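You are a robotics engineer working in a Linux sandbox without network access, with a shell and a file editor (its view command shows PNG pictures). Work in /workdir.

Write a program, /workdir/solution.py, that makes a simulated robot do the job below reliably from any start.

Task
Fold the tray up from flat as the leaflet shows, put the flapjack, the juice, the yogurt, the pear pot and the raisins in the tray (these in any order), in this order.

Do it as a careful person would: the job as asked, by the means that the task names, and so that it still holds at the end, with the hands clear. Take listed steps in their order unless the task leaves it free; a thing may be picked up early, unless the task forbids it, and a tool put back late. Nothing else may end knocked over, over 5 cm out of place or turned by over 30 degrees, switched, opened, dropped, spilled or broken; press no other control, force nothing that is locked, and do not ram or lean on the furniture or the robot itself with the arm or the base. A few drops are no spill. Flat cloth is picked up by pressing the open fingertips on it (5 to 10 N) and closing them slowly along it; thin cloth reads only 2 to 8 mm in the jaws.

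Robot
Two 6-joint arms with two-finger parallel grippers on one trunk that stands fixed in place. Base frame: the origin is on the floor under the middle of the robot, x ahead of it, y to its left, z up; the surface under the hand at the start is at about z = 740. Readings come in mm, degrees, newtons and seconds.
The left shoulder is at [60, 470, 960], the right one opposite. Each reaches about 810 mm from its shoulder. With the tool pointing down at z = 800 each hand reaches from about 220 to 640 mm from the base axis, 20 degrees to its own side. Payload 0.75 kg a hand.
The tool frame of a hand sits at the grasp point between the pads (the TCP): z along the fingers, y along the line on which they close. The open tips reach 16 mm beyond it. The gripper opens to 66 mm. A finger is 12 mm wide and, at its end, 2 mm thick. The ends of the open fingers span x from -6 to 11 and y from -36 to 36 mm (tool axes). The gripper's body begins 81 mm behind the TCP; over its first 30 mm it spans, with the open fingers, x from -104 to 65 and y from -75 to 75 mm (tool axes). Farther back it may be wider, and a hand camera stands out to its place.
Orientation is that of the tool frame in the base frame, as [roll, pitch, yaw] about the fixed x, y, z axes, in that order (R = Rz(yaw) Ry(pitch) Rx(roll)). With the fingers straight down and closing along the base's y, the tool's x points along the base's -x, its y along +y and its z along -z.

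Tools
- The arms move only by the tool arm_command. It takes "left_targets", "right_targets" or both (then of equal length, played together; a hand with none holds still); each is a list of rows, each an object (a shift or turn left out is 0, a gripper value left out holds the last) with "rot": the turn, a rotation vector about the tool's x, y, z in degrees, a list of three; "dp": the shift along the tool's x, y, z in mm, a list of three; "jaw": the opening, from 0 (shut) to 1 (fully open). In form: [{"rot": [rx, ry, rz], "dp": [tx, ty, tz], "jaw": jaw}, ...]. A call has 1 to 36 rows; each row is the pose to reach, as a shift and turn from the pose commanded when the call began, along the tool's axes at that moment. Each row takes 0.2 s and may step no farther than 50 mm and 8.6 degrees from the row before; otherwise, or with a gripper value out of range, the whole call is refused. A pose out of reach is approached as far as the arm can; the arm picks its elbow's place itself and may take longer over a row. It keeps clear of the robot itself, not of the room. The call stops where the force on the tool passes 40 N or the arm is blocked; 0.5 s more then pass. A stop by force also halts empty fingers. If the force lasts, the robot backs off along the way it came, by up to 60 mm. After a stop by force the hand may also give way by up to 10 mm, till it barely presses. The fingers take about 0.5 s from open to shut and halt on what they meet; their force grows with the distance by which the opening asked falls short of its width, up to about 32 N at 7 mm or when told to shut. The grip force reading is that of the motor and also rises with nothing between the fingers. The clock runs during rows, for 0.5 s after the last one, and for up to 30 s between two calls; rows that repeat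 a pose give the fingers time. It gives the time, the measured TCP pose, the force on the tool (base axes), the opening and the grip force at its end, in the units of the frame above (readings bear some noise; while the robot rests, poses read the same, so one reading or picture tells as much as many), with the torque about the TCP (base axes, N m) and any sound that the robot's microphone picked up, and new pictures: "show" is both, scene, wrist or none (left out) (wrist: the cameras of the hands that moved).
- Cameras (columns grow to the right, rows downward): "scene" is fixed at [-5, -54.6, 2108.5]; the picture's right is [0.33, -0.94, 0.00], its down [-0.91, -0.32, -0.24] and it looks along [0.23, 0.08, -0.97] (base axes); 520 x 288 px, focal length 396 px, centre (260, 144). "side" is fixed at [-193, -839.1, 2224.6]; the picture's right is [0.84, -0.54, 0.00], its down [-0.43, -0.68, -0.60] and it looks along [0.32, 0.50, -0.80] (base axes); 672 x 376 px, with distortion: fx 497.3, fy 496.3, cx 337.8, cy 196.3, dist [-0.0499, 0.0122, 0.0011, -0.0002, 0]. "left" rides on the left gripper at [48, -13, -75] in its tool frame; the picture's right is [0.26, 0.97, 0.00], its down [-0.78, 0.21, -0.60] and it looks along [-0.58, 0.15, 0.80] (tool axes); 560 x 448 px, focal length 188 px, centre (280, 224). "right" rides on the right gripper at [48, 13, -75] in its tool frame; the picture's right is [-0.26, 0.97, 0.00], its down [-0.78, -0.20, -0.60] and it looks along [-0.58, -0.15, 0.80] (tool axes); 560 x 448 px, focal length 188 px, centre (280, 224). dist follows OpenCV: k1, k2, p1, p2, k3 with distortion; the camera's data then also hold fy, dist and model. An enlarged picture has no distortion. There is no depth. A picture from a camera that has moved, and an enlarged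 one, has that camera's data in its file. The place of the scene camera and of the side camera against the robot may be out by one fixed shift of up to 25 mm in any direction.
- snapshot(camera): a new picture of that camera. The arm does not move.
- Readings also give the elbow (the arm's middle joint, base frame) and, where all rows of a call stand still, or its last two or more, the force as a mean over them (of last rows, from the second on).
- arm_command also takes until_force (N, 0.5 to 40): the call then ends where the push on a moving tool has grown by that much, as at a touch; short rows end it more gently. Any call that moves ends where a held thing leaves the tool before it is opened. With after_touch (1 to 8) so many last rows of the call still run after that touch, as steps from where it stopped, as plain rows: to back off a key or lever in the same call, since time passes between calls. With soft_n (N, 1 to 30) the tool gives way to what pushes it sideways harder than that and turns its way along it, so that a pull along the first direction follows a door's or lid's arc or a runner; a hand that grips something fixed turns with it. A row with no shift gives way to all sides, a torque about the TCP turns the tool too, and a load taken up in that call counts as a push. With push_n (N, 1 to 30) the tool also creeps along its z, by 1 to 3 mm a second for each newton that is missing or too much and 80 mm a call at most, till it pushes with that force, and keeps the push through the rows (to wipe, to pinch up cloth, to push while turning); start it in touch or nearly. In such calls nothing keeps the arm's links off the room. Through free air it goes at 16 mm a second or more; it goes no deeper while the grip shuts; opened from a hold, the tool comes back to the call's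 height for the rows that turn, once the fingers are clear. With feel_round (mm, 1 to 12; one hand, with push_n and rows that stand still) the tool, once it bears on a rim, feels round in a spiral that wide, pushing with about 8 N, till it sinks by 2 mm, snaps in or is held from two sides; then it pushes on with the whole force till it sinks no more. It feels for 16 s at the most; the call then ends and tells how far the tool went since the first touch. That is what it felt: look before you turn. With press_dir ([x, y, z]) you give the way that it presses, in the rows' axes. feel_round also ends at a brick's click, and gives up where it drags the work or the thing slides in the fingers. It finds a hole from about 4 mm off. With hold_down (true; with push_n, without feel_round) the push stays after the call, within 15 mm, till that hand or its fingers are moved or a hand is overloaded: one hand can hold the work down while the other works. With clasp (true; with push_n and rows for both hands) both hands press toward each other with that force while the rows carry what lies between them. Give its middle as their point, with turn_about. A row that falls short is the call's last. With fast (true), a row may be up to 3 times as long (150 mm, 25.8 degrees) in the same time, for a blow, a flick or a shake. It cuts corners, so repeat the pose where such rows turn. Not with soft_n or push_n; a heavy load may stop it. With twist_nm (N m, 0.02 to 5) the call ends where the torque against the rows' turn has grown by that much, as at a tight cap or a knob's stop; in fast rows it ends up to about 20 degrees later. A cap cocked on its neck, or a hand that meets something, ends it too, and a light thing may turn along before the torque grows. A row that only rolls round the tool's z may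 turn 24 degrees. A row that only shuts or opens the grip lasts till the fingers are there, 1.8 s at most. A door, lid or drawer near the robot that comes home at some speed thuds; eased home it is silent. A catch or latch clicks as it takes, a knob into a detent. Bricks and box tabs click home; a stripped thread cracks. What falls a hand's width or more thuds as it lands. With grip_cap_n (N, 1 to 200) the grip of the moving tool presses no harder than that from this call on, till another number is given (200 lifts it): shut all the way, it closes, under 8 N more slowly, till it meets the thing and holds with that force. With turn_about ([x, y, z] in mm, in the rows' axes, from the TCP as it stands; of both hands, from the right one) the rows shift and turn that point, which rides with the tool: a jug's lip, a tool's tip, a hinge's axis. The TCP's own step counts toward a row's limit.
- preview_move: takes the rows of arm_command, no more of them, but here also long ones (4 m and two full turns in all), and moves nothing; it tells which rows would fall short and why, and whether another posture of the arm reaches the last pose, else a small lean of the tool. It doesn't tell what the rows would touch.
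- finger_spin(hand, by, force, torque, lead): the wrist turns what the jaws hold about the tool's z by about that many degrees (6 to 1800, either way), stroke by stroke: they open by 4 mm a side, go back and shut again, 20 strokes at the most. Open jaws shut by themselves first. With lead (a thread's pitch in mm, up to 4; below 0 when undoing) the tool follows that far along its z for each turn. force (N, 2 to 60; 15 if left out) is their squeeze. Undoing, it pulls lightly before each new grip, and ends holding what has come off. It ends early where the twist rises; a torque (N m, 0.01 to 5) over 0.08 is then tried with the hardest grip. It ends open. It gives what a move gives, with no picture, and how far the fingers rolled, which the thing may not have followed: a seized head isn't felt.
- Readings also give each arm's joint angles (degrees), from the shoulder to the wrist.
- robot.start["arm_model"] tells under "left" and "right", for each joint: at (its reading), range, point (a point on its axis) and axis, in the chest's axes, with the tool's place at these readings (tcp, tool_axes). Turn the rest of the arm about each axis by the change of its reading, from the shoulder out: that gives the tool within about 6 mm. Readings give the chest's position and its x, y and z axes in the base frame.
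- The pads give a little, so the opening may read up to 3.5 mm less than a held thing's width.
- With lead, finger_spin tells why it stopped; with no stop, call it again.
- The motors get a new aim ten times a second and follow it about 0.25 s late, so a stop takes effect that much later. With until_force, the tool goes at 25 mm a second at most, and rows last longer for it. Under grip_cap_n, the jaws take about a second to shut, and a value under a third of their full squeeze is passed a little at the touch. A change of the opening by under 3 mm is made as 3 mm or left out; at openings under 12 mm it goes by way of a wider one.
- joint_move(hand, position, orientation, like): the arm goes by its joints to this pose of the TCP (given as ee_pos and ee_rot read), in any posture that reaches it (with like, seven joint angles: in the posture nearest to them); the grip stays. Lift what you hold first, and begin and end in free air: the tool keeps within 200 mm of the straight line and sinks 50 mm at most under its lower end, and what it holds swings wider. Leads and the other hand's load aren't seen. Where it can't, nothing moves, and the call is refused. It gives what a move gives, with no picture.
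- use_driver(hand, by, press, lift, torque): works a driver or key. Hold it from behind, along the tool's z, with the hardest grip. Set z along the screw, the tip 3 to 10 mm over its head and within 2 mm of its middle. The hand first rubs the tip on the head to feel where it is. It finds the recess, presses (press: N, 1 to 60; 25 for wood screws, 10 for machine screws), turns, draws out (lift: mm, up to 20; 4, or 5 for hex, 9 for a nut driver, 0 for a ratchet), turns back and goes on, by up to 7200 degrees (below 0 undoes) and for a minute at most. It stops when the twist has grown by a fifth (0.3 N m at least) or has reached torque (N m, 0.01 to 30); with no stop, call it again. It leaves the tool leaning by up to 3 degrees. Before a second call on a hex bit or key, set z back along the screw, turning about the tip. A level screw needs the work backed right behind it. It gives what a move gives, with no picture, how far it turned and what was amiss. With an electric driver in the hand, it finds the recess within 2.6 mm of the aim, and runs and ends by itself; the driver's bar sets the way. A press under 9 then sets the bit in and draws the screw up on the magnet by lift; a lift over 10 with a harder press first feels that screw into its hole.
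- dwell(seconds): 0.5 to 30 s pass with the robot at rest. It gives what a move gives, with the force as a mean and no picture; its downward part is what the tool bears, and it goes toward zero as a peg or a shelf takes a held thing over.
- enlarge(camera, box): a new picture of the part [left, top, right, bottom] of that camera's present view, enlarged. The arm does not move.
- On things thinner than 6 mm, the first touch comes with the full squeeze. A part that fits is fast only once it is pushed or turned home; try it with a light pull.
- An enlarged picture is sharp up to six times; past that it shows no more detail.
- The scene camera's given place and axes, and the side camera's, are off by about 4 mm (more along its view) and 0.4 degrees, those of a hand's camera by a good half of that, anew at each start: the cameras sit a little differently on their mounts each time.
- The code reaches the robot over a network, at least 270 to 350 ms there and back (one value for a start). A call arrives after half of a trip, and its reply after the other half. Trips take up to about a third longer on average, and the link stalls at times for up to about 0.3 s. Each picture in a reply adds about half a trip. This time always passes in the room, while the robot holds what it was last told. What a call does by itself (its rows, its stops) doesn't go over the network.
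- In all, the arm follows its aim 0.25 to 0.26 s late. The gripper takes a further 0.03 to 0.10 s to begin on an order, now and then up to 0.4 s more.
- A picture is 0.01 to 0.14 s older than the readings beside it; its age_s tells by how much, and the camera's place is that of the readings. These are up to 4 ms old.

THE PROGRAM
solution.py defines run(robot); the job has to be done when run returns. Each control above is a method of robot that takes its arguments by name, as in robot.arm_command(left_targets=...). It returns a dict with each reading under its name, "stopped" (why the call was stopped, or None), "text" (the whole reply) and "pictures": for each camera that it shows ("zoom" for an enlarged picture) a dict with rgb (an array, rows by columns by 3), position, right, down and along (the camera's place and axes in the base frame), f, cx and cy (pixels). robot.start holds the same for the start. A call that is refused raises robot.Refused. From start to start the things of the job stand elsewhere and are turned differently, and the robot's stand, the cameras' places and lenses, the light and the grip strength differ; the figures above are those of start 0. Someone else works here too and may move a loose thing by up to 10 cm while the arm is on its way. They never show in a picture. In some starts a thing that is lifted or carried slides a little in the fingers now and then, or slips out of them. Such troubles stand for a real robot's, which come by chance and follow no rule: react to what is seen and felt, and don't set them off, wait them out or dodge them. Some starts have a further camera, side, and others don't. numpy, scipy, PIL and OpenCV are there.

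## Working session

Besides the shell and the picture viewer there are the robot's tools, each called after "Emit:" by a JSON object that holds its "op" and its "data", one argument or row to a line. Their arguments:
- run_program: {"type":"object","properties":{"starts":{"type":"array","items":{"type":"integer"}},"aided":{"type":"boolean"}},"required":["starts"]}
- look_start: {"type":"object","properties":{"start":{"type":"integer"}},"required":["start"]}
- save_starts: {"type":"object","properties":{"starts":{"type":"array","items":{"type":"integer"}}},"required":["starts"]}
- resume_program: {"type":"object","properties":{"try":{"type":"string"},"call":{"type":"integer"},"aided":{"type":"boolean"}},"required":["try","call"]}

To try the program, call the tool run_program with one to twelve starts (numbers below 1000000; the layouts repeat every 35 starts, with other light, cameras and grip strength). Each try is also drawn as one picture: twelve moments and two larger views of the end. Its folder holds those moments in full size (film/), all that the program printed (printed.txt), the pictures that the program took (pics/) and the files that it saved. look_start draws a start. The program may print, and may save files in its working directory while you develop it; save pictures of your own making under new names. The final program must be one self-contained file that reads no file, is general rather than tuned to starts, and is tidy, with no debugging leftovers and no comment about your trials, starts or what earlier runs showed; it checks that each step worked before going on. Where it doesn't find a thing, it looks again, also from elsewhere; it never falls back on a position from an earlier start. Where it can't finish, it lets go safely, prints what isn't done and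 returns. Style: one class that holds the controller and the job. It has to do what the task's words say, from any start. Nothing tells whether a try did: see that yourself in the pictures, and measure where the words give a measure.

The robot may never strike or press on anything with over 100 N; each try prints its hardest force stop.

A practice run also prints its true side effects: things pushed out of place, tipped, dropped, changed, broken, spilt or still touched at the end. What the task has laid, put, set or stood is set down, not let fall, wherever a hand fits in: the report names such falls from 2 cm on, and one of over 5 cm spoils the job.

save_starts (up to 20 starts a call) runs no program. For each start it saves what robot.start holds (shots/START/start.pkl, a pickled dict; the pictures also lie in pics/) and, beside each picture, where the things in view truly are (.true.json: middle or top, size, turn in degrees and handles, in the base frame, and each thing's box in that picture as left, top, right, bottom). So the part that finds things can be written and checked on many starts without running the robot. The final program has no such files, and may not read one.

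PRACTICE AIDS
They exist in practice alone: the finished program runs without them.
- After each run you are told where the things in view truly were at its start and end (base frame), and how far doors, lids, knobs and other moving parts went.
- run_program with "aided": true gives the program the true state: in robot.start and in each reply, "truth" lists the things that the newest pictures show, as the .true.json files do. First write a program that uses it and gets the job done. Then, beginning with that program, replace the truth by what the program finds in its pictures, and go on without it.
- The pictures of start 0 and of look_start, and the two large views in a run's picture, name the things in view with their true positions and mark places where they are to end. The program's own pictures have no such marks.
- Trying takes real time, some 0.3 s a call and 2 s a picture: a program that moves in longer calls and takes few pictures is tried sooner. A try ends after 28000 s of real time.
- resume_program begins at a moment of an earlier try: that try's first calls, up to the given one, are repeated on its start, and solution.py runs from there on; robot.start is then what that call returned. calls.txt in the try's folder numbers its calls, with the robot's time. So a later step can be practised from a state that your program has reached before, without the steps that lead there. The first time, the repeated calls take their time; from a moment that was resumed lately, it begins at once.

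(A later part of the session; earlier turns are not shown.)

```bash
cd /workdir && cat src/e_fold.py src/g_job.py
```

```text
    # ---------------------------------------------------------------- folding the tray

    def spot(self, hand, x, y, z):
        """A point of the tray frame, with x counted toward the hand's own end."""
        return self.tray.centre + self.way(hand, x, y, z)

    def way(self, hand, x, y, z):
        return about_z(self.tray.yaw) @ [SIDE[hand] * x, y, z]

    def stance(self, hand, lean_x=0.0, lean_y=0.0, camera=0.0):
        """The tool leaning toward the hand's own end and toward Y, its camera at that bearing."""
        return axes(-self.way(hand, tan(lean_x), tan(lean_y), 1), self.way(hand, cos(camera), sin(camera), 0))

    def hold_down(self, hand, x, y):
        """Presses the tray's floor on the table, the hand leaning away from the other end."""
        R = self.stance(hand, 25, 0, 180)
        self.rise(hand)
        self.jump(hand, self.spot(hand, x + 35, y, 170), R)
        self.move(hand, goal(self.spot(hand, x, y, 60), R, 24), goal(self.spot(hand, x, y, 14)), free=True)
        self.move(hand, goal(self.spot(hand, x, y, 5)), goal(push=-19 * UP), step=3)

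    def stand_by(self, hand):
        """Brings the hand to its place above its end of the tray, from where its camera sees it."""
        self.rise(hand)
        self.jump(hand, self.spot(hand, 235, 0, 225), self.stance(hand, 30, 0, -90))

    def peel(self, hand, pivot, edge, y, rise, tool_rise):
        """Lifts a flat panel by the friction of one pad on its edge, far enough to leave it raised."""
        out, R = self.way(hand, 1, 0, 0), self.stance(hand, 3.5, 0, -90)
        self.steer(hand, R, out)
        self.move(hand, goal(self.spot(hand, edge + 8, y, 100), R, OPENING), goal(self.spot(hand, edge + 8, y, 14)), free=True)
        self.move(hand, goal(self.spot(hand, edge + 6, y, 0)), goal(push=-6 * UP),
                  goal(self.spot(hand, edge, y, 0), push=-6 * UP - 4 * out), goal(push=-5 * UP - 7 * out), goal(), step=3)
        self.note("peel in", hand)
        axis, hinge = np.cross(out, UP), self.spot(hand, pivot, y, 1.4)
        arc = [goal(hinge + turn(a * axis) @ ((edge - pivot) * out - 1.5 * UP), turn(a * tool_rise / rise * axis) @ R,
                    push=-6 * turn(a * axis) @ out) for a in np.linspace(0, rise, 13)]
        self.move(hand, *arc)
        self.note("peel up", hand)
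        self.move(hand, goal(push=np.zeros(3)), goal(self.aimed(hand) + 20 * out + 15 * UP), goal(self.aimed(hand) + 20 * out + 60 * UP))

    def lift_ear(self, hand, s):
        self.peel(hand, 110, 182.5, 97 * s, 45, 30)

    def lift_flap(self, hand):
        self.peel(hand, 169.7, 224.5, 0, 65, 18)

    def start_wall(self, hand, s):
        """Pinches the raised ear across its edges and turns it, and the wall with it, about the wall's crease."""
        R = self.stance(hand, camera=-2.5 * s)
        self.steer(hand)
        self.move(hand, goal(self.spot(hand, 150, 101.5 * s, 70), R, OPENING), goal(self.spot(hand, 150, 101.5 * s, 30)), free=True)
        self.move(hand, goal(self.spot(hand, 150, 101.5 * s, 4.5)), goal(jaw=0), goal(), goal(), step=6)
        self.note("pinch", hand)
        hinge, grip = self.spot(hand, 150, 76.5 * s, 1.4), self.aimed(hand)
        axis = np.cross(self.way(hand, 0, s, 0), UP)
        arc = [goal(hinge + turn(a * axis) @ (grip - hinge), turn(a * axis) @ R) for a in np.linspace(0, 50, 16)]
        self.move(hand, *arc[1:])
        self.note("turned", hand)
        self.move(hand, goal(jaw=56), goal(), *arc[14:5:-1], goal(arc[6][0] + 70 * UP))

    def raise_wall(self, hand, s):
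        """Pushes the wall upright, straightens its ear, which would block it, and folds it well over."""
        def behind(a):
            r, below = (53.3, 12) if a < 80 else (41, 0)
            y, z = 76.5 + r * cos(a) + 1.5 * sin(a), 1.4 + r * sin(a) - 1.5 * cos(a)
            return goal(self.spot(hand, 92, s * (y - below / 6), max(z - below, 5)),
                        push=self.way(hand, 0, -s * sin(a), min(cos(a), 0)) * np.interp(a, [90, 140], [0, 6]))
        R, start = self.stance(hand, 18, 8 * s), self.tray.folds["wall", s]
        self.steer(hand, R, self.way(hand, 0, s, 0))
        outside = 76.5 + 53.3 * cos(start) + 13
        self.move(hand, goal(self.spot(hand, 92, s * outside, 85), R, OPENING),
                  goal(self.spot(hand, 92, s * outside, max(53.3 * sin(start) - 14, 6))), free=True)
        self.note("behind", hand)
        self.move(hand, *map(behind, np.arange(start, 88, 8)), behind(88), step=15)
        self.note("upright", hand)
        fork = [goal(self.spot(hand, 95, s * np.interp(a, [0, 60], [80, 84]), 41), self.stance(hand, 12, 0, s * a)) for a in (20, 60, 100)]
        self.move(hand, *fork)
        self.note("fork", hand)
        self.move(hand, *fork[1::-1], goal(behind(88)[0], self.stance(hand, 18, 12 * s)))
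        self.move(hand, *map(behind, np.linspace(96, 150, 8)), step=15)
        self.note("over", hand)
        self.wait(10)
        self.move(hand, *map(behind, np.linspace(140, 60, 9)), goal(self.spot(hand, 110, s * 110, 110)), step=15)

    def fold_ear(self, hand, s):
        """Sweeps the ear of a standing wall far enough round that it stays across the tray.

        The fingertips push low and rise on the way, which keeps the ear's corner from digging into the flap.
        """
        def beside(a):
            z, lean = np.interp(a, [-25, 12, 55, 100], [32, 12, 28, 37]), np.interp(a, [-20, 12, 55, 110], [0, 21, 21, 0])
            return goal(self.spot(hand, 110 + 52 * cos(a), s * (80 - 52 * sin(a)), z), self.stance(hand, 22, s * lean))
        self.steer(hand)
        self.move(hand, goal(beside(-42)[0] + 70 * UP, self.stance(hand, 22), 0), beside(-42), free=True)
        self.move(hand, *map(beside, np.linspace(-25, 130, 14)), until_force=24)
        self.note("ear over", hand)
        self.wait(2)
        self.move(hand, *map(beside, np.linspace(120, 55, 6)), goal(beside(55)[0] + 70 * UP))

    def raise_end(self, hand):
        """Curls the end flap up with one fingertip, gets under its outer wall and pushes that upright."""
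        def around(pivot, r, a):
            return goal(self.spot(hand, pivot + r * cos(a), 0, 1.4 + r * sin(a)))
        R = self.stance(hand, 27, 0, -90)
        self.steer(hand, R, self.way(hand, 1, 0, 0))
        self.move(hand, goal(self.spot(hand, 238, 0, 70), R, OPENING), goal(self.spot(hand, 238, 0, 12)), free=True)
        self.move(hand, goal(self.spot(hand, 234, 0, 5)), goal(self.spot(hand, 220, 0, 5)), step=8)
        self.note("under", hand)
        self.move(hand, *(around(170, r, a) for r, a in zip(np.linspace(48, 36, 10), np.linspace(12, 100, 10))))
        self.note("curled", hand)
        self.move(hand, around(170, 30, 60), around(170, 18, 25), step=10)
        self.note("low", hand)
        self.move(hand, *(around(113.2, r, a) for r, a in ((66, 5), (58, 9), (50, 15), (44, 24))), step=8)
        self.note("under2", hand)
        self.move(hand, *(around(115, 41, a) for a in np.linspace(32, 96, 9)))
        self.note("end up", hand)
        self.wait(5)
        self.move(hand, *(around(115, 41, a) for a in np.linspace(85, 35, 6)), goal(self.spot(hand, 200, 0, 45)),
                  goal(self.spot(hand, 215, 0, 140)))

    def roll_end(self, hand):
        """One fingertip rolls the inner wall over the ears and draws it down, while the other backs the outer wall."""
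        def inner_tip(x, z, lean, opening=OPENING):
            R = self.stance(hand, lean, 0, -90)
            return goal(self.spot(hand, x + opening / 2 * cos(lean), 0, z - opening / 2 * sin(lean)), R, opening)
        self.steer(hand)
        self.move(hand, inner_tip(205, 125, 50), inner_tip(195, 72, 50), free=True)
        self.move(hand, inner_tip(160, 76, 50), inner_tip(135, 88, 50), inner_tip(110, 95, 50), step=15)
        self.squeeze(hand, *(inner_tip(*place) for place in ROLL), step=7, angle=4)
        self.note("low", hand)

    def set_tabs(self, hand):
        """Pinches the rolled wall shut and bears down on it; gives the height of the floor, on which the fingers end."""
        self.squeeze(hand, goal(self.spot(hand, 109.8, 0, 12), jaw=0), goal(), goal())
        self.note("pinched", hand)
        if self.reply[hand + "_grip_width"] > 11:
            self.squeeze(hand, goal(self.tip(hand), jaw=0, push=8 * UP), goal(), goal(push=np.zeros(3)))
            self.note("eased", hand)
        if self.reply[hand + "_grip_width"] > 11:
            raise Setback(f"the {hand} inner wall does not close")
        self.squeeze(hand, goal(self.tip(hand), push=-26 * UP), goal(), goal())
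        self.note("down", hand)
        self.squeeze(hand, goal(self.spot(hand, 109.8, 0, 4), push=-22 * UP), *[goal()] * 4, grip_cap_n=10)
        self.note("floor", hand)
        floor = self.tip(hand)[2]
        self.move(hand, goal(self.tip(hand), push=-3 * UP), goal(jaw=36), goal(), goal(push=np.zeros(3)),
                  goal(self.spot(hand, 109, 0, 85)), grip_cap_n=200)
        return floor

    def press_top(self, hand):
        """Presses on the rolled wall so that its tabs go right down into their slots; gives the height of its top."""
        self.move(hand, goal(self.spot(hand, 109, 0, 85), self.stance(hand), OPENING), goal(self.spot(hand, 109, 0, 68)), free=True)
        self.move(hand, goal(self.spot(hand, 109, 0, 57)), goal(push=-20 * UP), *[goal()] * 6, step=3)
        self.note("pressed", hand)
        top = self.tip(hand)[2]
        self.move(hand, goal(push=np.zeros(3)), goal(self.spot(hand, 109, 0, 100)))
        return top

    def squeeze(self, hand, *way, step=4, **options):
        """A move with closing jaws. The robot breaks it off when card yields, so it is taken up again."""
        for _ in range(4):
            try:
                return self.move(hand, *way, step=step, **options)
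            except Setback:
                if "left the tool" not in (self.reply["stopped"] or ""):
                    raise
                self.move(OTHER[hand], goal(push=-19 * UP))
                way = way[np.argmin([np.inf if tip is None else np.linalg.norm(tip - self.tip(hand)) for tip, *_ in way]):]

    def next_fold(self):
        """The step that the leaflet asks for next: where the tray is held down, the method and its arguments."""
        def angle(*crease):
            return self.tray.folds.get(crease, 0)
        for s in (1, -1):
            if angle("wall", s) < 70:
                step = self.raise_wall if angle("wall", s) > 12 else self.start_wall if angle("ear", "right", s) > 8 else self.lift_ear
                return (5, -20 * s), step, ("right", s)
        ends = [hand for hand in SIDE if hand not in self.tray.locked]
        for hand, s in product(ends, (1, -1)):
            if angle("ear", hand, s) < 50:
                return (5, 20) if hand == "right" else (30, 0), self.fold_ear, (hand, s)
        hand = ends[-1]
        step = self.lock_end if angle("outer", hand) > 25 else self.raise_end if angle("top", hand) + angle("inner", hand) > 12 else self.lift_flap
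        return (30, 0), step, (hand,)

    def lock_end(self, hand):
        """Rolls an end and locks it. It counts as locked if it stays shut and its tabs have clicked or sit deep."""
        self.heard = ""
        self.roll_end(hand)
        floor = self.set_tabs(hand)
        self.inspect(hand)
        if self.tray.folds["outer", hand] > 80:
            height = self.press_top(hand) - floor
            print("HEIGHT", height, self.heard.count("click"))
            if self.heard.count("click") > 1 or height < 53.3:
                self.tray.locked.add(hand)

    def fold_tray(self):
        """One hand holds the tray down; the other does the next step and looks what has come of it."""
        holding, tries = None, Counter()
        for hand in SIDE:
            self.rest(hand)
        while len(self.tray.locked) < 2:
            place, step, arguments = self.next_fold()
            hand = arguments[0]
            tries[step, arguments] += 1
            if tries[step, arguments] > 9:
                raise Setback(f"a fold does not succeed ({step.__name__.replace('_', ' ')}, {hand} hand)")
            held, holding = holding, None
            with self.attempt():
                if held == (OTHER[hand], place):
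                    print("STEP", step.__name__, arguments)
                    step(*arguments)
                else:
                    self.stand_by(hand)
                    self.hold_down(OTHER[hand], *place)
                holding = OTHER[hand], place
            self.inspect(hand)
        for hand in SIDE:
            self.stand_by(hand)

    # ---------------------------------------------------------------- the job

    def working_pose(self):
        """Where both hands can work on the tray, between the robot's base plate and the leaflet."""
        leaflet = self.back[np.abs(self.back[:, 1] + 45) < 230, 0].min()
        return np.array([np.clip(leaflet - 172, 380, 398), -45, -90])

    def work_room(self, pose):
        return [block(*corners, np.r_[pose[:2], TABLE], about_z(pose[2])) for corners in WORK_ROOM]

    def find_blank(self, hand):
        """Measures the flat blank's pose anew."""
        blank = tray_shape({})
        for variant in (0, 1, 1):
            view = self.look_at(hand, self.tray.centre, 330, variant)
            rough, _ = search(view, "tray", blank, self.tray.centre[:2], 160, self.tray.yaw + np.arange(-60, 61, 3), 5)
            pose, _, quality = fit("tray", lambda x: [(view, placed(blank, *x))], rough, np.array([20, 20, 5]), (14, 8, 4, 3))
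            if quality > 0.5:
                return self.set_tray(pose)
        raise Setback("the flat tray is not where it was")

    def blank_moves(self, pose):
        """Ways to bring the blank nearer to the pose: a cost, the hand, the poses passed, the fingertips' place and force.

        It is turned by pushing the edge of an end flap, and then, or if need be before, slid by pressing on its floor.
        """
        now = self.tray_pose()
        off, moves = pose - now, []
        for hand, e in SIDE.items():
            if abs(off[2]) > 4:
                pivot = np.array([-80.0 * e, 0, 0])
                poses = [now + (about_z(now[2]) - about_z(now[2] + a)) @ pivot + a * UP for a in np.linspace(-3 * np.sign(off[2]), off[2], 8)]
                moves.append((0, hand, poses, [207 * e, -77 * e * np.sign(off[2]), 0], 9))
            if abs(off[0]) > 7 or abs(off[1]) > 15:
                moves += [(500, hand, np.linspace(now, np.r_[pose[:2], now[2]], 8), [x * e, 0, 3], 14) for x in (20, 70)]
        return moves

    def place_blank(self):
        """Brings the blank to the working pose, moving foods out of its way and out of the working room."""
        pose = self.working_pose()
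        for _ in range(10):
            self.clear_room(self.work_room(pose))
            moves, options = self.blank_moves(pose), []
            if not moves:
                return
            for (cost, hand, poses, contact, force), (lean, R) in product(moves, orientations((15, 28, 38))):
                way = [placed([np.array(contact)], *on_way)[0] for on_way in poses]
                cost += max(self.strain(hand, tip - R @ TIPS, R, 0, [block(*PLATE)], 20) for tip in (way[0], way[-1]))
                if cost < np.inf:
                    cost += 0.5 * lean + 80 * digging(hand, way[-1], R, way[-1] - way[0]) + 0.1 * np.linalg.norm((poses[-1] - pose)[:2])
                    options.append((cost, hand, poses, way, R, force))
            if not options:
                break
            _, hand, poses, way, R, force = min(options, key=lambda option: option[0])
            print("DRAG", hand, way[0], way[-1], R[:, 2], digging(hand, way[-1], R, way[-1] - way[0]))
            swept = [block((-x, -y, 0), (x, y, 200), np.r_[on_way[:2], TABLE], about_z(on_way[2]))
                     for on_way in poses for x, y in ((195, 140), (240, 90))]
            self.clear_room(self.work_room(pose) + swept + [block((-90, -90, 0), (90, 90, 200), tip, radius=90) for tip in way])
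            with self.attempt():
                self.drag(hand, way, R, force)
                self.set_tray(poses[-1])
            self.use(hand)
            self.find_blank(hand)
        raise Setback("the flat tray cannot be brought between the hands")

    def drag(self, hand, way, R, force):
        """Presses the shut fingertips down at the start of the way and draws them along it."""
        self.use(hand)
        self.jump(hand, self.above(hand, way[0], R), R)
        self.move(hand, goal(way[0] + 70 * UP, R, 3), goal(way[0] + 12 * UP), free=True)
        self.move(hand, goal(way[0]), goal(push=-force * UP), step=3)
        self.move(hand, *(goal(b, push=force * (0.5 * unit(b - a) - UP)) for a, b in zip(way, way[1:])), step=10)
        self.note("dragged", hand)

    def check_tray(self):
        """Looks into the tray from above; a food counts as packed if it shows upright in its place there."""
        self.use("right")
        inside = {name for name, food in self.foods.items() if self.in_tray(food.position) and upright(food)}
        self.packed, found = set(), False
        for variant in (0, 1, 1):
            view = self.look_at("right", self.tray.centre, 340, variant)
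            found = self.follow_tray(view) or found
            self.packed |= {name for name in inside if shows(view, name, self.foods[name])}
            if found and self.packed == inside:
                return
        if not found:
            raise Setback("the folded tray is not in sight")

    def pack(self, name):
        """Puts one food in the tray, first standing it up on the table if it has fallen over."""
        self.locate(name)
        if not upright(self.foods[name]):
            self.carry(name, self.table_spots(name, self.work_room(self.tray_pose())))
        self.carry(name, self.tray_spots(name))
        self.packed.add(name)

    def pack_foods(self):
        """Packs the foods, the lowest first, so that the fingers never have to pass a taller one."""
        self.check_tray()
        for _ in range(3):
            for name, again in product(FOODS, range(4)):
                with self.attempt():
                    if again and name not in self.packed:
                        self.check_tray()
                    if name not in self.packed:
                        self.pack(name)
            self.check_tray()
            if len(self.packed) == len(FOODS):
                return

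    def prepare(self):
        for hand in SIDE:
            self.rest(hand)
        self.map_table(self.survey(FOODS, self.calibrate(), least=4))

    def run(self):
        """Does the job, takes the hands clear and names whatever is left undone."""
        with self.attempt():
            self.prepare()
            self.place_blank()
            self.fold_tray()
            self.pack_foods()
        for hand in SIDE:
            with self.attempt():
                self.rest(hand)
        undone = [f"putting the {name} in the tray" for name in FOODS if name not in self.packed]
        if len(self.tray.locked) < 2:
            undone.insert(0, "folding the tray up")
        if undone:
            print(f"Not done: {', '.join(undone)}. The last trouble: {self.trouble}.")


def run(robot):
    TrayPacker(robot).run()
```

```bash
cd /workdir && cat src/f_foods.py; cat dev/hooks.py; cat dev/k1.py; cat dev/i0.py; cat /tmp/st.py
```

```text
    # ---------------------------------------------------------------- handling the foods

    def obstacles(self, held):
        blocks = [block(*PLATE)]
        for name, food in self.foods.items():
            if name != held:
                half = np.array(FOODS[name].size) / 2
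                blocks.append(block(-half, half, food.position, food.R, half[0] if FOODS[name].profile else 0))
        if self.tray.folds:
            blocks += [block(*wall, self.tray.centre, about_z(self.tray.yaw)) for wall in WALLS]
        return blocks

    def clearance(self, points, blocks):
        """The least distance of the points from the blocks and from the leaflet, which leans back."""
        ahead = points[:, 0] - tan(LEAFLET_LEAN) * (points[:, 2] - TABLE)
        far = ahead > self.back[:, 0].min() - 30
        gaps = np.hypot(np.maximum(self.back[:, 0] - ahead[far, None], 0) * cos(LEAFLET_LEAN), self.back[:, 1] - points[far, 1:2])
        return min(distance(points, blocks), gaps.min(initial=30) - 5)

    def strain(self, hand, p, R, opening, blocks, margin):
        """What speaks against this pose of the hand, as a cost; infinite if it is unusable."""
        q = self.solve(hand, p, R, margin=5)
        if q is None or q[4] < 12 or q[2] < 25 or self.solve(hand, p + 70 * UP, R) is None:
            return np.inf
        body, (read_p, read_R) = hand_points(hand, opening), forward(hand, q)
        points = p + body @ R.T
        gap = min(self.clearance(points, blocks), distance(read_p + body @ read_R.T, [block(*PLATE)]) - 7)
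        if gap < 2.5 or points[body[:, 2] < -60, 2].min() < TABLE + 20:
            return np.inf
        return 4 * max(margin - gap, 0) + 0.5 * max(55 - q[2], 0) + 0.5 * max(15 - np.abs(q[:, None] - RANGE).min(), 0)

    def pick_pose(self, name, grasp):
        """The TCP pose of a grasp on the food as it lies now, the fingertips just clear of the ground."""
        food = self.foods[name]
        R, p = food.R @ grasp.R, food.position + food.R @ grasp.place
        lowest = (p + finger(1, OPENING)[::3] @ R.T)[:, 2].min()
        return p + max(self.ground(food.position) + 3 - lowest, 0) * UP, R

    def ground(self, point):
        """The height of the table, or of the tray's floor, under the point."""
        return TABLE + 2.8 * self.in_tray(point)

    def grasps(self, name):
        """The best grasp, in the food's own frame, for each hand, lean and width."""
        kind, food, blocks, best = FOODS[name], self.foods[name], self.obstacles(name), {}
        height = min(kind.grip - kind.size[2] / 2, np.inf if upright(food) else 8)
        for hand, heading, lean in product(SIDE, range(0, 360, 15 if kind.profile else 90), range(-50, 51, 10)):
            width = kind.size[heading % 180 == 0]
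            tool = about_z(heading) @ axes(-UP, [-1, 0, 0]) @ about_y(lean)
            for slack, back, aside, surcharge in HOLDS[:2] if kind.profile else HOLDS:
                grasp = SimpleNamespace(hand=hand, width=width, opening=min(width + slack, OPENING), kind=(name, hand, lean, width),
                                        R=tool, place=about_z(heading) @ [aside, 0, height] - back * tool[:, 2])
                p, R = self.pick_pose(name, grasp)
                grasp.cost = (surcharge + 0.5 * abs(lean) + 0.8 * (width - kind.size[1]) + 0.03 * abs(p[1] + 470 * SIDE[hand])
                              + 15 * self.tried[grasp.kind])
                rival = best.get(grasp.kind, (np.inf,))[0]
                if grasp.cost < rival and width < OPENING - 8 and R[2, 2] < -cos(55) and abs(R[2, 1]) < 0.1:
                    grasp.cost += self.strain(hand, p, R, grasp.opening, blocks, 16)
                    if grasp.cost < rival:
                        best[grasp.kind] = grasp.cost, grasp
        return [grasp for _, grasp in best.values()]

    def route(self, name, grasp, middle, spin):
        """TCP poses that take the held food level from its place to `middle`, upright and turned by `spin`."""
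        food, (p, R) = self.foods[name], self.pick_pose(name, grasp)
        righting = np.cross(food.R[:, 2], UP)
        righting = righting / (np.linalg.norm(righting) + 1e-9) * np.degrees(np.arccos(np.clip(food.R[2, 2], -1, 1)))
        steps = max(np.linalg.norm(middle - food.position) / 25, abs(spin) / 15, np.linalg.norm(righting) / 15)
        poses = []
        for u in np.linspace(0, 1, int(steps) + 2):
            turned = about_z(u * spin) @ turn(u * righting)
            poses.append((food.position + u * (middle - food.position) + turned @ (p - food.position), turned @ R))
        return poses

    def least_lifts(self, name, grasp, poses, blocks):
        """How high each pose has to be for the hand and a sagging food to pass clear; None if they cannot."""
        food, (p, R) = self.foods[name], poses[0]
        points = food.position + food_points(name) @ food.R.T
        load = np.vstack([hand_points(grasp.hand, grasp.width), (points - p) @ R, (points - 12 * UP - p) @ R])
        lift, lifts = 25, []
        for p, R in poses:
            margin = min(14, 2 + 0.3 * np.linalg.norm(p - poses[0][0]), 2 + 0.3 * np.linalg.norm(p - poses[-1][0]))
            points = p + load @ R.T
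            while lift < 140 and (points[:, 2].min() + lift < TABLE + 10 or self.clearance(points + lift * UP, blocks) < margin):
                lift += 10
            lifts.append(lift)
        lifts = lifts[1:] + lifts[-1:]
        joints = [self.solve(grasp.hand, p + lift * UP, R, margin=4) for (p, R), lift in zip(poses, lifts)]
        usable = lift < 140 and all(q is not None and q[4] > 8 for q in joints) and np.abs(np.diff(joints, axis=0)).max() < 40
        return lifts if usable else None

    def plan(self, name, spots):
        """The cheapest way to take the food to one of the spots, each a cost, a place and the allowed yaws."""
        kind, food, blocks = FOODS[name], self.foods[name], self.obstacles(name)
        options, best = [], SimpleNamespace(cost=np.inf)
        for grasp in self.grasps(name):
            upright = self.route(name, grasp, food.position, 0)[-1]
            yaw = bearing((upright[1] @ grasp.R.T)[:, 0])
            for cost, place, yaws in spots:
                spins = np.arange(-270, 271, 15) if kind.profile or not yaws else \
                    [wrap(wanted - yaw, 180) + half for wanted in yaws for half in (-180, 0, 180)]
                options += [(grasp.cost + cost + 0.05 * abs(spin), grasp, upright, place, spin) for spin in spins]
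        for cost, grasp, (p, R), place, spin in sorted(options, key=lambda option: option[0])[:12000]:
            if cost >= best.cost:
                break
            middle = np.r_[place[:2], self.ground(place) + kind.size[2] / 2]
            p, R = middle + about_z(spin) @ (p - food.position), about_z(spin) @ R
            cost += self.strain(grasp.hand, p, R, min(grasp.width + 10, OPENING), blocks, 10)
            if cost < best.cost:
                gap = distance(middle + food_points(name) @ (R @ grasp.R.T).T, blocks)
                cost += 4 * max(10 - gap, 0) if gap > 3 else np.inf
            if cost < best.cost:
                lifts = self.least_lifts(name, grasp, self.route(name, grasp, middle, spin), blocks)
                cost += 0.12 * max(lifts[-1] - (85 if self.in_tray(middle) else 25), 0) if lifts else np.inf
            if cost < best.cost:
                best = SimpleNamespace(cost=cost, grasp=grasp, middle=middle, spin=spin, lifts=lifts)
        if best.cost == np.inf:
            raise Setback(f"there is no safe way to move the {name}")
        return best

    def locate(self, name):
        """Makes sure that the food has a known place."""
        if name not in self.foods:
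            self.survey([name])
        if name not in self.foods:
            raise Setback(f"the {name} is not in sight")

    def still_there(self, name, hand):
        """Looks at the food again and tells whether it is where the plan has it."""
        before, view = self.foods[name], self.look(hand)
        if not self.recognise(name, [view]) and not shows(view, name, before, 0.6):
            del self.foods[name]
            self.rise(hand)
            self.recognise(name, [self.look_at(hand, np.r_[before.position[:2], TABLE], 320)])
            self.locate(name)
            return False
        now = self.foods[name]
        if FOODS[name].profile and now.R[:, 2] @ before.R[:, 2] > 0.999:
            now.R = before.R
        elif not FOODS[name].profile and np.trace(now.R @ before.R.T) < 1:
            now.R = about_z(180) @ now.R
        return np.linalg.norm(now.position - before.position) < 10 and np.linalg.norm(turn_vector(now.R @ before.R.T)) < 8

    def approach(self, name, spots):
        """Brings a hand just above the food, following it if it has been moved; gives the plan."""
        for _ in range(5):
            plan = self.plan(name, spots)
            hand, food = plan.grasp.hand, self.foods[name]
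            self.tried[plan.grasp.kind] += 1
            p, R = self.pick_pose(name, plan.grasp)
            near = np.r_[(p + R @ TIPS)[:2], (food.position + food_points(name) @ food.R.T)[:, 2].max() + 22]
            high = self.above(hand, near + R[:, 2] / R[2, 2] * (TABLE + SAFE_HEIGHT - near[2]), R)
            self.use(hand)
            self.jump(hand, high, R)
            if self.still_there(name, hand):
                self.move(hand, goal(high, R, plan.grasp.opening), goal(near), free=True)
                if self.still_there(name, hand):
                    return plan
            print("MOVED", name, food.position, self.foods[name].position)
        raise Setback(f"the {name} does not stay in one place")

    def above(self, hand, tip, R):
        """The place at a safe height over the tip, drawn toward the shoulder if the arm is too short there."""
        inward = unit(np.r_[60 - tip[0], -470 * SIDE[hand] - tip[1], 0])
        places = [np.r_[tip[:2], TABLE + SAFE_HEIGHT] + back * inward for back in range(0, 100, 10)]
        return next((place for place in places if self.solve(hand, place - R @ TIPS, R) is not None), places[0])

    def rise(self, hand):
        """Lets go of what the hand holds, takes it straight up to a safe height and opens it."""
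        self.steer(hand)
        tip, R, width = self.aimed(hand), self.arms[hand].aim[1], self.reply[hand + "_grip_width"]
        if width > self.arms[hand].jaw + 4:
            self.grip(hand, min(width + 25, OPENING))
        if tip[2] < TABLE + SAFE_HEIGHT - 15:
            self.move(hand, goal(push=np.zeros(3)), goal(tip + min(60, TABLE + SAFE_HEIGHT - tip[2]) * UP), goal(self.above(hand, tip, R)))
        if self.arms[hand].jaw < OPENING:
            self.grip(hand, OPENING)

    def carry(self, name, spots):
        """Picks the food up and sets it down upright on one of the spots, or puts it back if the tray has been moved."""
        plan = self.approach(name, spots)
        grasp, hand, food = plan.grasp, plan.grasp.hand, self.foods[name]
        tips = [(p + R @ TIPS, R) for p, R in self.route(name, grasp, plan.middle, plan.spin)]
        way = [goal(tip + lift * UP, R) for (tip, R), lift in zip(tips, plan.lifts)]
        (pick, R), (place, turned) = tips[0], tips[-1]
        self.note_plan(name, plan)
        try:
            self.move(hand, goal(np.r_[pick[:2], self.aimed(hand)[2] - 14], R, grasp.opening), free=True, step=10)
            self.move(hand, goal(pick), step=12)
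            width = self.grip(hand, 0, FOODS[name].squeeze)
            if not grasp.width - 10 < width < grasp.width + 4:
                raise Setback(f"the fingers close to {width:.0f} mm on the {name}")
            self.note("held", hand)
            sunk = (pick[2] - self.tip(hand)[2]) * UP
            self.move(hand, goal(pick + 10 * UP), *way, free=True, step=20)
            middle = plan.middle
            if self.tray.locked and self.in_tray(middle):
                slot = self.from_tray(middle)
                self.follow_tray(self.look(hand))
                middle = self.spot("right", *slot)
            if np.linalg.norm(middle - plan.middle) > 12:
                self.move(hand, *way[::-1], free=True, step=20)
                self.set_down(hand, pick - sunk)
                raise Setback("the tray has been moved")
            self.set_down(hand, place - sunk + middle - plan.middle)
            food.position, food.R = middle, turned @ grasp.R.T
        finally:
            self.grip(hand, min(grasp.width + 10, OPENING))
            self.rise(hand)
        view = self.look(hand)
        self.recognise(name, [view])
        self.note_food(name, hand)
        if not shows(view, name, food) or not upright(self.foods[name]):
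            raise Setback(f"the {name} does not stand where it was put")
        self.tried.clear()

    def set_down(self, hand, tip):
        self.move(hand, goal(np.r_[tip[:2], self.aimed(hand)[2] - 5]), goal(tip + 12 * UP), step=15)
        self.note("low", hand)
        self.move(hand, goal(tip - 1.5 * UP), step=4)
        self.note("down", hand)

    def in_the_way(self, name, position, room):
        half = np.array(FOODS[name].size) / 2
        return distance(np.array([[*position[:2], TABLE + 2 * half[2]], [*position[:2], TABLE]]), room) - np.hypot(*half[:2]) < 10

    def table_spots(self, name, room):
        """Bare places outside the room, those near the food and far from the others first."""
        others, here = self.obstacles(name), self.foods[name].position
        spots = [(0.04 * np.linalg.norm(place - here) + 0.3 * max(100 - distance(place[None], others), 0), place, None)
                 for place in self.bare if place[0] < 540 and not self.in_the_way(name, place, room)]
        return sorted(spots, key=lambda spot: spot[0])[:60:2]

    def tray_spots(self, name):
        """Places in the tray: the middle for the flapjack, else a corner, best on the food's side and in front if it is tall."""
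        slots, yaws = ([(0, 0)], [90]) if name == "flapjack" else (product((-55, 55), (-31, 31)), [0, 90])
        tall, side = FOODS[name].size[2] > 80, self.from_tray(self.foods[name].position)[0]
        return [(0.5 * np.hypot(dx, dy) + 30 * (x * side < 0) + 20 * (tall == (y > 0)), self.spot("right", x + dx, y + dy, 0),
                 [self.tray.yaw + yaw for yaw in yaws]) for x, y in slots for dx, dy in product((-6, 0, 6), repeat=2)]

    def clear_room(self, room):
        """Moves every food that stands in these blocks to a bare place nearby, the tallest first."""
        for name in 5 * list(FOODS)[::-1]:
            if name in self.foods and self.in_the_way(name, self.foods[name].position, room):
                with self.attempt():
                    self.carry(name, self.table_spots(name, room))


# ======================================================================= development hooks
import pickle, os, sys
from scipy.spatial import cKDTree
np.set_printoptions(precision=1, suppress=True, linewidth=200, legacy='1.25')
_print=print
def print(*a):
    if os.environ.get('FAKE'): return _print(*a)
    with open('dbg.txt','a') as f: _print(*a,file=f)
CAL={31:{'right':[0.52,0.87,-1.27,-2.19,1.68,2.36],'left':[0.27,0.54,-1.13,-1.75,1.87,-1.23]},
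     4:{'right':[-1.99,-0.6,0.45,4.73,0.25,2.78],'left':[1.58,-0.89,1.71,-1.86,-3.89,-4.34]}}
def _box(lo,hi,d=9):
    g=np.stack(np.meshgrid(*[np.linspace(a,b,max(2,int((b-a)/d)+1)) for a,b in zip(lo,hi)]),-1).reshape(-1,3)
    return g[np.any((g==lo)|(g==hi),1)]
def _cloud(hand,jaw):
    P=[_box((-20,-76,-100),(20,76,-75)),_box((-25,-30,-200),(25,30,-100)),_box((-104,-22,-150),(-60,22,-105)),_box((-60,-12,-140),(-25,12,-115)),
       _box((40,0,-100),(65,26,-72))*[1,SIDE[hand],1]]
    for z in np.linspace(16,-75,12):
        w=min(5.5+(16-z)*.32,22); t=min(2+(16-z)*.44,30)
        P+=[np.array([[2.5+a*w,s*(jaw/2+b*t),z] for a in(-1,0,1) for b in(0,1) for s in(1,-1)])]
    return np.vstack(P)
def _body(hand,p,R,jaw):
    q=inverse(hand,p,R); s=SIDE[hand]; A=about_z(s*q[0])@about_y(q[1]); e=np.array([60,-470*s,960.])+A@[59.6,0,300]; w=p-200*R[:,2]
    ring=np.array([[cos(a),sin(a),0] for a in range(0,360,45)])*27@(A@about_y(q[2])).T
    return np.vstack([p+_cloud(hand,jaw)@R.T]+[e+(w-e)*u+ring for u in np.linspace(0,1.05,25)])
def true_folds(T):
    flip=abs(wrap(T['tray']['yaw']+90))>90; F={}
    g=lambda n:T.get('tray '+n,{}).get('now',0)
    for s in(1,-1):
        w='back' if (s==1)!=flip else 'front'; F['wall',s]=g(w+' wall')
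        for h in SIDE:
            e=OTHER[h] if flip else h; F['ear',h,s]=g(f'{e} {w} ear'); F['outer',h]=g(e+' outer wall'); F['top',h]=g(e+' wall top'); F['inner',h]=g(e+' inner wall')
    return F
def short(n): return ''.join(w[0] for w in n.replace('tray ','').split())
class Calls:
    def __init__(s,r,n): s.r=r; s.n=n; s.log=[]; s.start=r.start; s.Refused=r.Refused
    def __getattr__(s,k):
        def f(**kw):
            s.n+=1; rep=getattr(s.r,k)(**kw)
            if k in('snapshot','enlarge'): s.log.append((s.n,k,kw,rep))
            for ln in rep.get('text','').split('\n') if k!='preview_move' else []:
                if any(w in ln for w in('out of reach','stopped','sound','heard','click')): print('   !!',s.n,ln[:220])
            return rep
        return f
class Dev(TrayPacker):
    quiet=False; full=False
    def __init__(s,robot):
        if all(h in robot.start.get('pictures',{}) for h in SIDE): super().__init__(robot)
        else: s.robot=robot
        s.known={}; s.worst={}; s.packed=set(); s.trouble=None; s.tried=Counter()
    def prepare(s): super().prepare(); print('tray',s.tray,'t',s.reply['t']); s.save('survey')
    def place_blank(s): super().place_blank(); s.save('slid')
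    def fold_tray(s): super().fold_tray(); s.save('folded')
    def carry(s,name,spots): s.save(str(s.robot.n),False); print('CARRY',name,s.robot.n); super().carry(name,spots)
    def note_view(s,view,seen,quality,pairs): print('view',view.camera,view.joints,seen,round(quality,2),len(pairs.share),pairs.sought)
    def note_plan(s,name,plan):
        g=plan.grasp; print('PLAN',name,g.hand,'w',g.width,'lean',round(np.degrees(np.arccos(-g.R[2,2]))),'gcost',round(g.cost),'cost',round(plan.cost),'from',s.foods[name].position,'to',plan.middle,'spin',round(plan.spin),'lift',plan.lifts[0],plan.lifts[-1],'t',s.reply['t'])
    def note_food(s,name,hand):
        t={t['name']:t for t in s.robot.log[-1][3].get('truth',[])}.get(name,{}); f=s.foods[name]; print('  seen',name,f.position,round(bearing(f.R[:,0])),round(f.R[2,2],1),round(f.score,2),'true',t.get('centre'),t.get('yaw'),t.get('tilt'))
    def true_folds(s):
        return true_folds(s.known)
    def cheat_inspect(s,hand,tag=''):
        s.rise(hand); W=[]
        for lean in(-28,25): s.jump(hand,s.spot(hand,250,3.2*lean,190),s.stance(hand,35,lean)); W.append(s.look(hand)); s.known.update({t['name']:t for t in s.robot.log[-1][3].get('truth',[])})
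        s.stand_by(hand); W.append(s.look(hand)); s.known.update({t['name']:t for t in s.robot.log[-1][3].get('truth',[])}); s.truth('scene'); F=s.true_folds(); sh=tray_shape(F)
        x,_,q=fit('tray',lambda x:[(v,placed(sh,*x)) for v in W],np.r_[s.tray.centre[:2],s.tray.yaw],np.array([10,10,3]),(14,8,4,3)); s.set_tray(x); s.tray.folds=F
        t=s.known['tray']; print('INSPECT',tag,hand,s.robot.n-1,x,round(q,2),t['centre'],t['yaw'],[round(F[k]) for k in sorted(F,key=str)],'t',s.reply['t'])
    def inspect(s,hand): s.cheat_inspect(hand); s.save(str(s.robot.n),False)
    def find_blank(s,hand):
        want=np.r_[s.tray.centre[:2],s.tray.yaw]; super().find_blank(hand); t={t['name']:t for t in s.robot.log[-1][3].get('truth',[])}.get('tray',{}); print('BLANK',hand,'meant',want,'seen',s.tray.centre[:2],round(s.tray.yaw,1),t.get('centre'),t.get('yaw'),'t',s.reply['t'])
    def cheat_cal(s,st):
        for h in SIDE: s.arms[h].offsets=np.array(CAL[st][h]); s.resync(h)
    def truth(s,*cams):
        out={}
        for c in cams: out.update({t['name']:t for t in s.robot.snapshot(camera=c).get('truth',[])})
        s.known.update(out); return out
    def cheat_tray(s,*cams):
        t=s.truth(*cams) if cams else {t['name']:t for t in s.robot.start['truth']}
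        if 'tray' not in t: t=s.truth('side','scene')
        t=t['tray']; s.flip=abs(wrap(t['yaw']+90))>90
        s.tray=SimpleNamespace(centre=np.array([*t['centre'][:2],TABLE]),yaw=wrap(t['yaw']+90,180)-90)
    def note(s,tag,hand):
        if s.quiet: return
        if tag in('over','around','held','low','down') and sys._getframe(1).f_code.co_name in('carry','set_down'):
            R=s.true_pose(hand)[1]; e=s.tip(hand)-s.aimed(hand); return print(f'{s.robot.n:3d} {tag:7s} err',e,'y',round(e@R[:,1],1),'z',round(s.tip(hand)[2]-TABLE,1),'w',s.reply[hand+'_grip_width'],s.reply[hand+'_finger_force'])
        t=s.truth(hand); s.robot.log.pop(); A=about_z(s.tray.yaw).T; m=np.array([SIDE[hand],1,1])
        tr=t.get('tray')
        print(f'{s.robot.n:3d} {tag:9s}',hand[0],'tip',m*(A@(s.tip(hand)-s.tray.centre)),'err',m*(A@(s.tip(hand)-s.aimed(hand))),'F',m*(A@s.reply[hand+'_ft_force']),'w',s.reply[hand+'_grip_width'],
              ' '.join(f"{short(n)}={v['now']:.0f}" for n,v in sorted(t.items()) if abs(v.get('now',0))>1),('|',*map(int,tr['centre']),int(tr['yaw'])) if tr and s.full else '')
    def lead(s,hand,rows,free):
        o=OTHER[hand]; tree=cKDTree(_body(o,*s.arms[o].aim,s.arms[o].jaw)); who=sys._getframe(2).f_code.co_name
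        f=sys._getframe(1)
        while f.f_code.co_name in('move','move_together','<dictcomp>'): f=f.f_back
        who=f.f_code.co_name
        for p,R,j,_ in rows:
            q=inverse(hand,p,R)
            if q is None: continue
            B=_body(hand,p,R,j); d=tree.query(B)[0].min(); far=B[np.linalg.norm(B-p-R@TIPS,axis=1)>60]
            plate=np.min(np.hypot(np.maximum(B[:,0]-170,0),np.maximum(B[:,2]-833,0)))
            v=np.array([d,far[:,2].min()-TABLE,plate,np.min(np.minimum(q-RANGE[:,0],RANGE[:,1]-q)),q[4],606-np.linalg.norm(p-200*R[:,2]-[60,-470*SIDE[hand],960])])
            if os.environ.get('FAKE'): s.__dict__.setdefault('swept',[]).append(B)
            k=(who,hand); s.worst[k]=np.minimum(s.worst.get(k,v),v)
        return super().lead(hand,rows,free)
    def report(s):
        print('clearances: hands table plate joint q5 reach')
        for k,v in s.worst.items(): print('  ',k,np.round(v))
        np.save('/tmp/swept.npy',np.vstack(s.swept))
    def save(s,name,say=True):
        d={k:v for k,v in s.__dict__.items() if k not in('robot','reply')}; d['reply']={k:v for k,v in s.reply.items() if k!='pictures'}
        pickle.dump((s.robot.n,d),open(f'ck_{name}.pkl','wb'))
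        if say: print('== checkpoint',name,'call',s.robot.n)
    def load(s,run,name):
        s.robot.n,d=pickle.load(open(f'/workdir/runs/{run}/ck_{name}.pkl','rb')); s.__dict__.update(d); s.worst={}; s.reply=s.robot.start
    def view(s,*cams,half=260):
        for c in cams:
            pic=s.robot.start['pictures'].get(c) or s.robot.snapshot(camera=c)['pictures'][c]; d=s.tray.centre+30*UP-pic['position']; z=d@pic['along']
            u,v=pic['cx']+pic['f']*(d@pic['right'])/z,pic['cy']+pic['f']*(d@pic['down'])/z; k=half*pic['f']/z; H,W=pic['rgb'].shape[:2]
            s.robot.enlarge(camera=c,box=[int(max(0,u-k*W/H)),int(max(0,v-k)),int(min(W,u+k*W/H)),int(min(H,v+k))])
def run(robot):
    job=Dev(Calls(robot,0))
    try: exp(job)
    except Setback as e: print('SETBACK',e); _print('SETBACK',e)
    finally:
        if os.environ.get('FAKE'): job.report()
        else: pickle.dump((robot.start,job.robot.log),open('log.pkl','wb'))
def exp(j):
    j.load('055_start13','263'); hand='right'; s=-1; self=j; j.full=True
    def beside(a):
        z, lean = np.interp(a, [-25, 12, 55, 100], [32, 12, 28, 37]), np.interp(a, [-20, 12, 55, 110], [0, 21, 21, 0])
        return goal(self.spot(hand, 110 + 52 * cos(a), s * (80 - 52 * sin(a)), z), self.stance(hand, 22, s * lean))
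    self.steer(hand)
    self.move(hand, goal(beside(-42)[0] + 70 * UP, self.stance(hand, 20), 0), beside(-42), free=True); j.note('down',hand)
    A=np.linspace(-25, 130, 14)
    for k in range(0,14,2):
        self.move(hand, *map(beside, A[k:k+2]),until_force=24); j.note(str(round(A[k+1])),hand)
exec(open('/workdir/dev/replay.py').read())
import re
def inspects(run):
    j,V,T=replay(run,'survey'); byn={v.n:v for v in V}; out=[]
    keys=sorted([('wall',s) for s in(1,-1)]+[('ear',h,s) for h in SIDE for s in(1,-1)]+[(c,h) for c in('outer','top','inner') for h in SIDE],key=str)
    step=''
    for ln in open(f'/workdir/runs/{run}/dbg.txt'):
        if ln.startswith('STEP'): step=ln[5:].strip()
        if ln.startswith('INSPECT'):
            m=re.match(r'INSPECT\s+(\w+) (\d+) \[(.*?)\] (\S+) (\[.*?\]) (\S+) (\[.*?\])',ln)
            v=byn[int(m[2])]; v.pose=np.array(m[3].split(),float); v.F=dict(zip(keys,eval(m[7]))); v.step=step; v.run=run; step=''; out.append(v)
    return j,out
if __name__=='__main__':
    j,V=inspects(sys.argv[1])
    ims=[]
    for v in V:
        im=v.rgb[20:350,80:480].copy(); cv2.putText(im,f'{v.n} {v.camera[0]} {v.step}',(3,14),0,.45,(255,255,0),1); ims.append(im)
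    grid(ims,5)
exec(open('/workdir/dev/replay.py').read())
exec(open('/workdir/dev/hooks.py').read().split('def true_folds')[0]); print=_print
np.set_printoptions(precision=0)
r=Rep(); r.start=pickle.load(open('/workdir/shots/1/start.pkl','rb')); j=TrayPacker(r)
for name,LX,LY in [('old',[20]*5,[0]*5),('a',[10,0,0,10,20],[0,22,22,0,0]),('b',[10,5,5,12,20],[0,20,20,0,0]),('c',[5,-5,-5,10,20],[0,24,24,0,0])]:
  print(name)
  for h,s in product(SIDE,(1,-1)):
    out=[]
    for c in ([373,-60,-90],[405,-30,-90],[373,-30,-90],[405,-60,-90]):
        j.set_tray(c); Q=[]; G=[]
        o=OTHER[h]; Ro=j.stance(o,25,0,180); tree=cKDTree(_body(o,j.spot(o,*((5,20) if h=='right' else (30,0)),5)-Ro@TIPS,Ro,24))
        for a in np.r_[-42,np.linspace(-25,130,14)]:
            K=[-25,11,35,70,100]; R=j.stance(h,np.interp(a,K,LX),s*np.interp(a,K,LY)); p=j.spot(h,110+52*cos(a),s*(80-52*sin(a)),np.interp(a,K,[32,12,23,33,37]))-R@TIPS
            Q.append(inverse(h,p,R)); G.append([distance(p+hand_points(h,0)@R.T,[block(*PLATE)]),tree.query(_body(h,p,R,0))[0].min()])
        Q=np.array(Q); out.append([Q[:,2].min(),Q[:,4].min(),-np.abs(Q[:,3]).max(),-np.abs(Q[:,5]).max(),-np.abs(np.diff(Q,axis=0)).max(),*np.min(G,0)])
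    print('  ',h,s,'q3 q5 -q4 -q6 -step plate hands',np.min(out,0))
```

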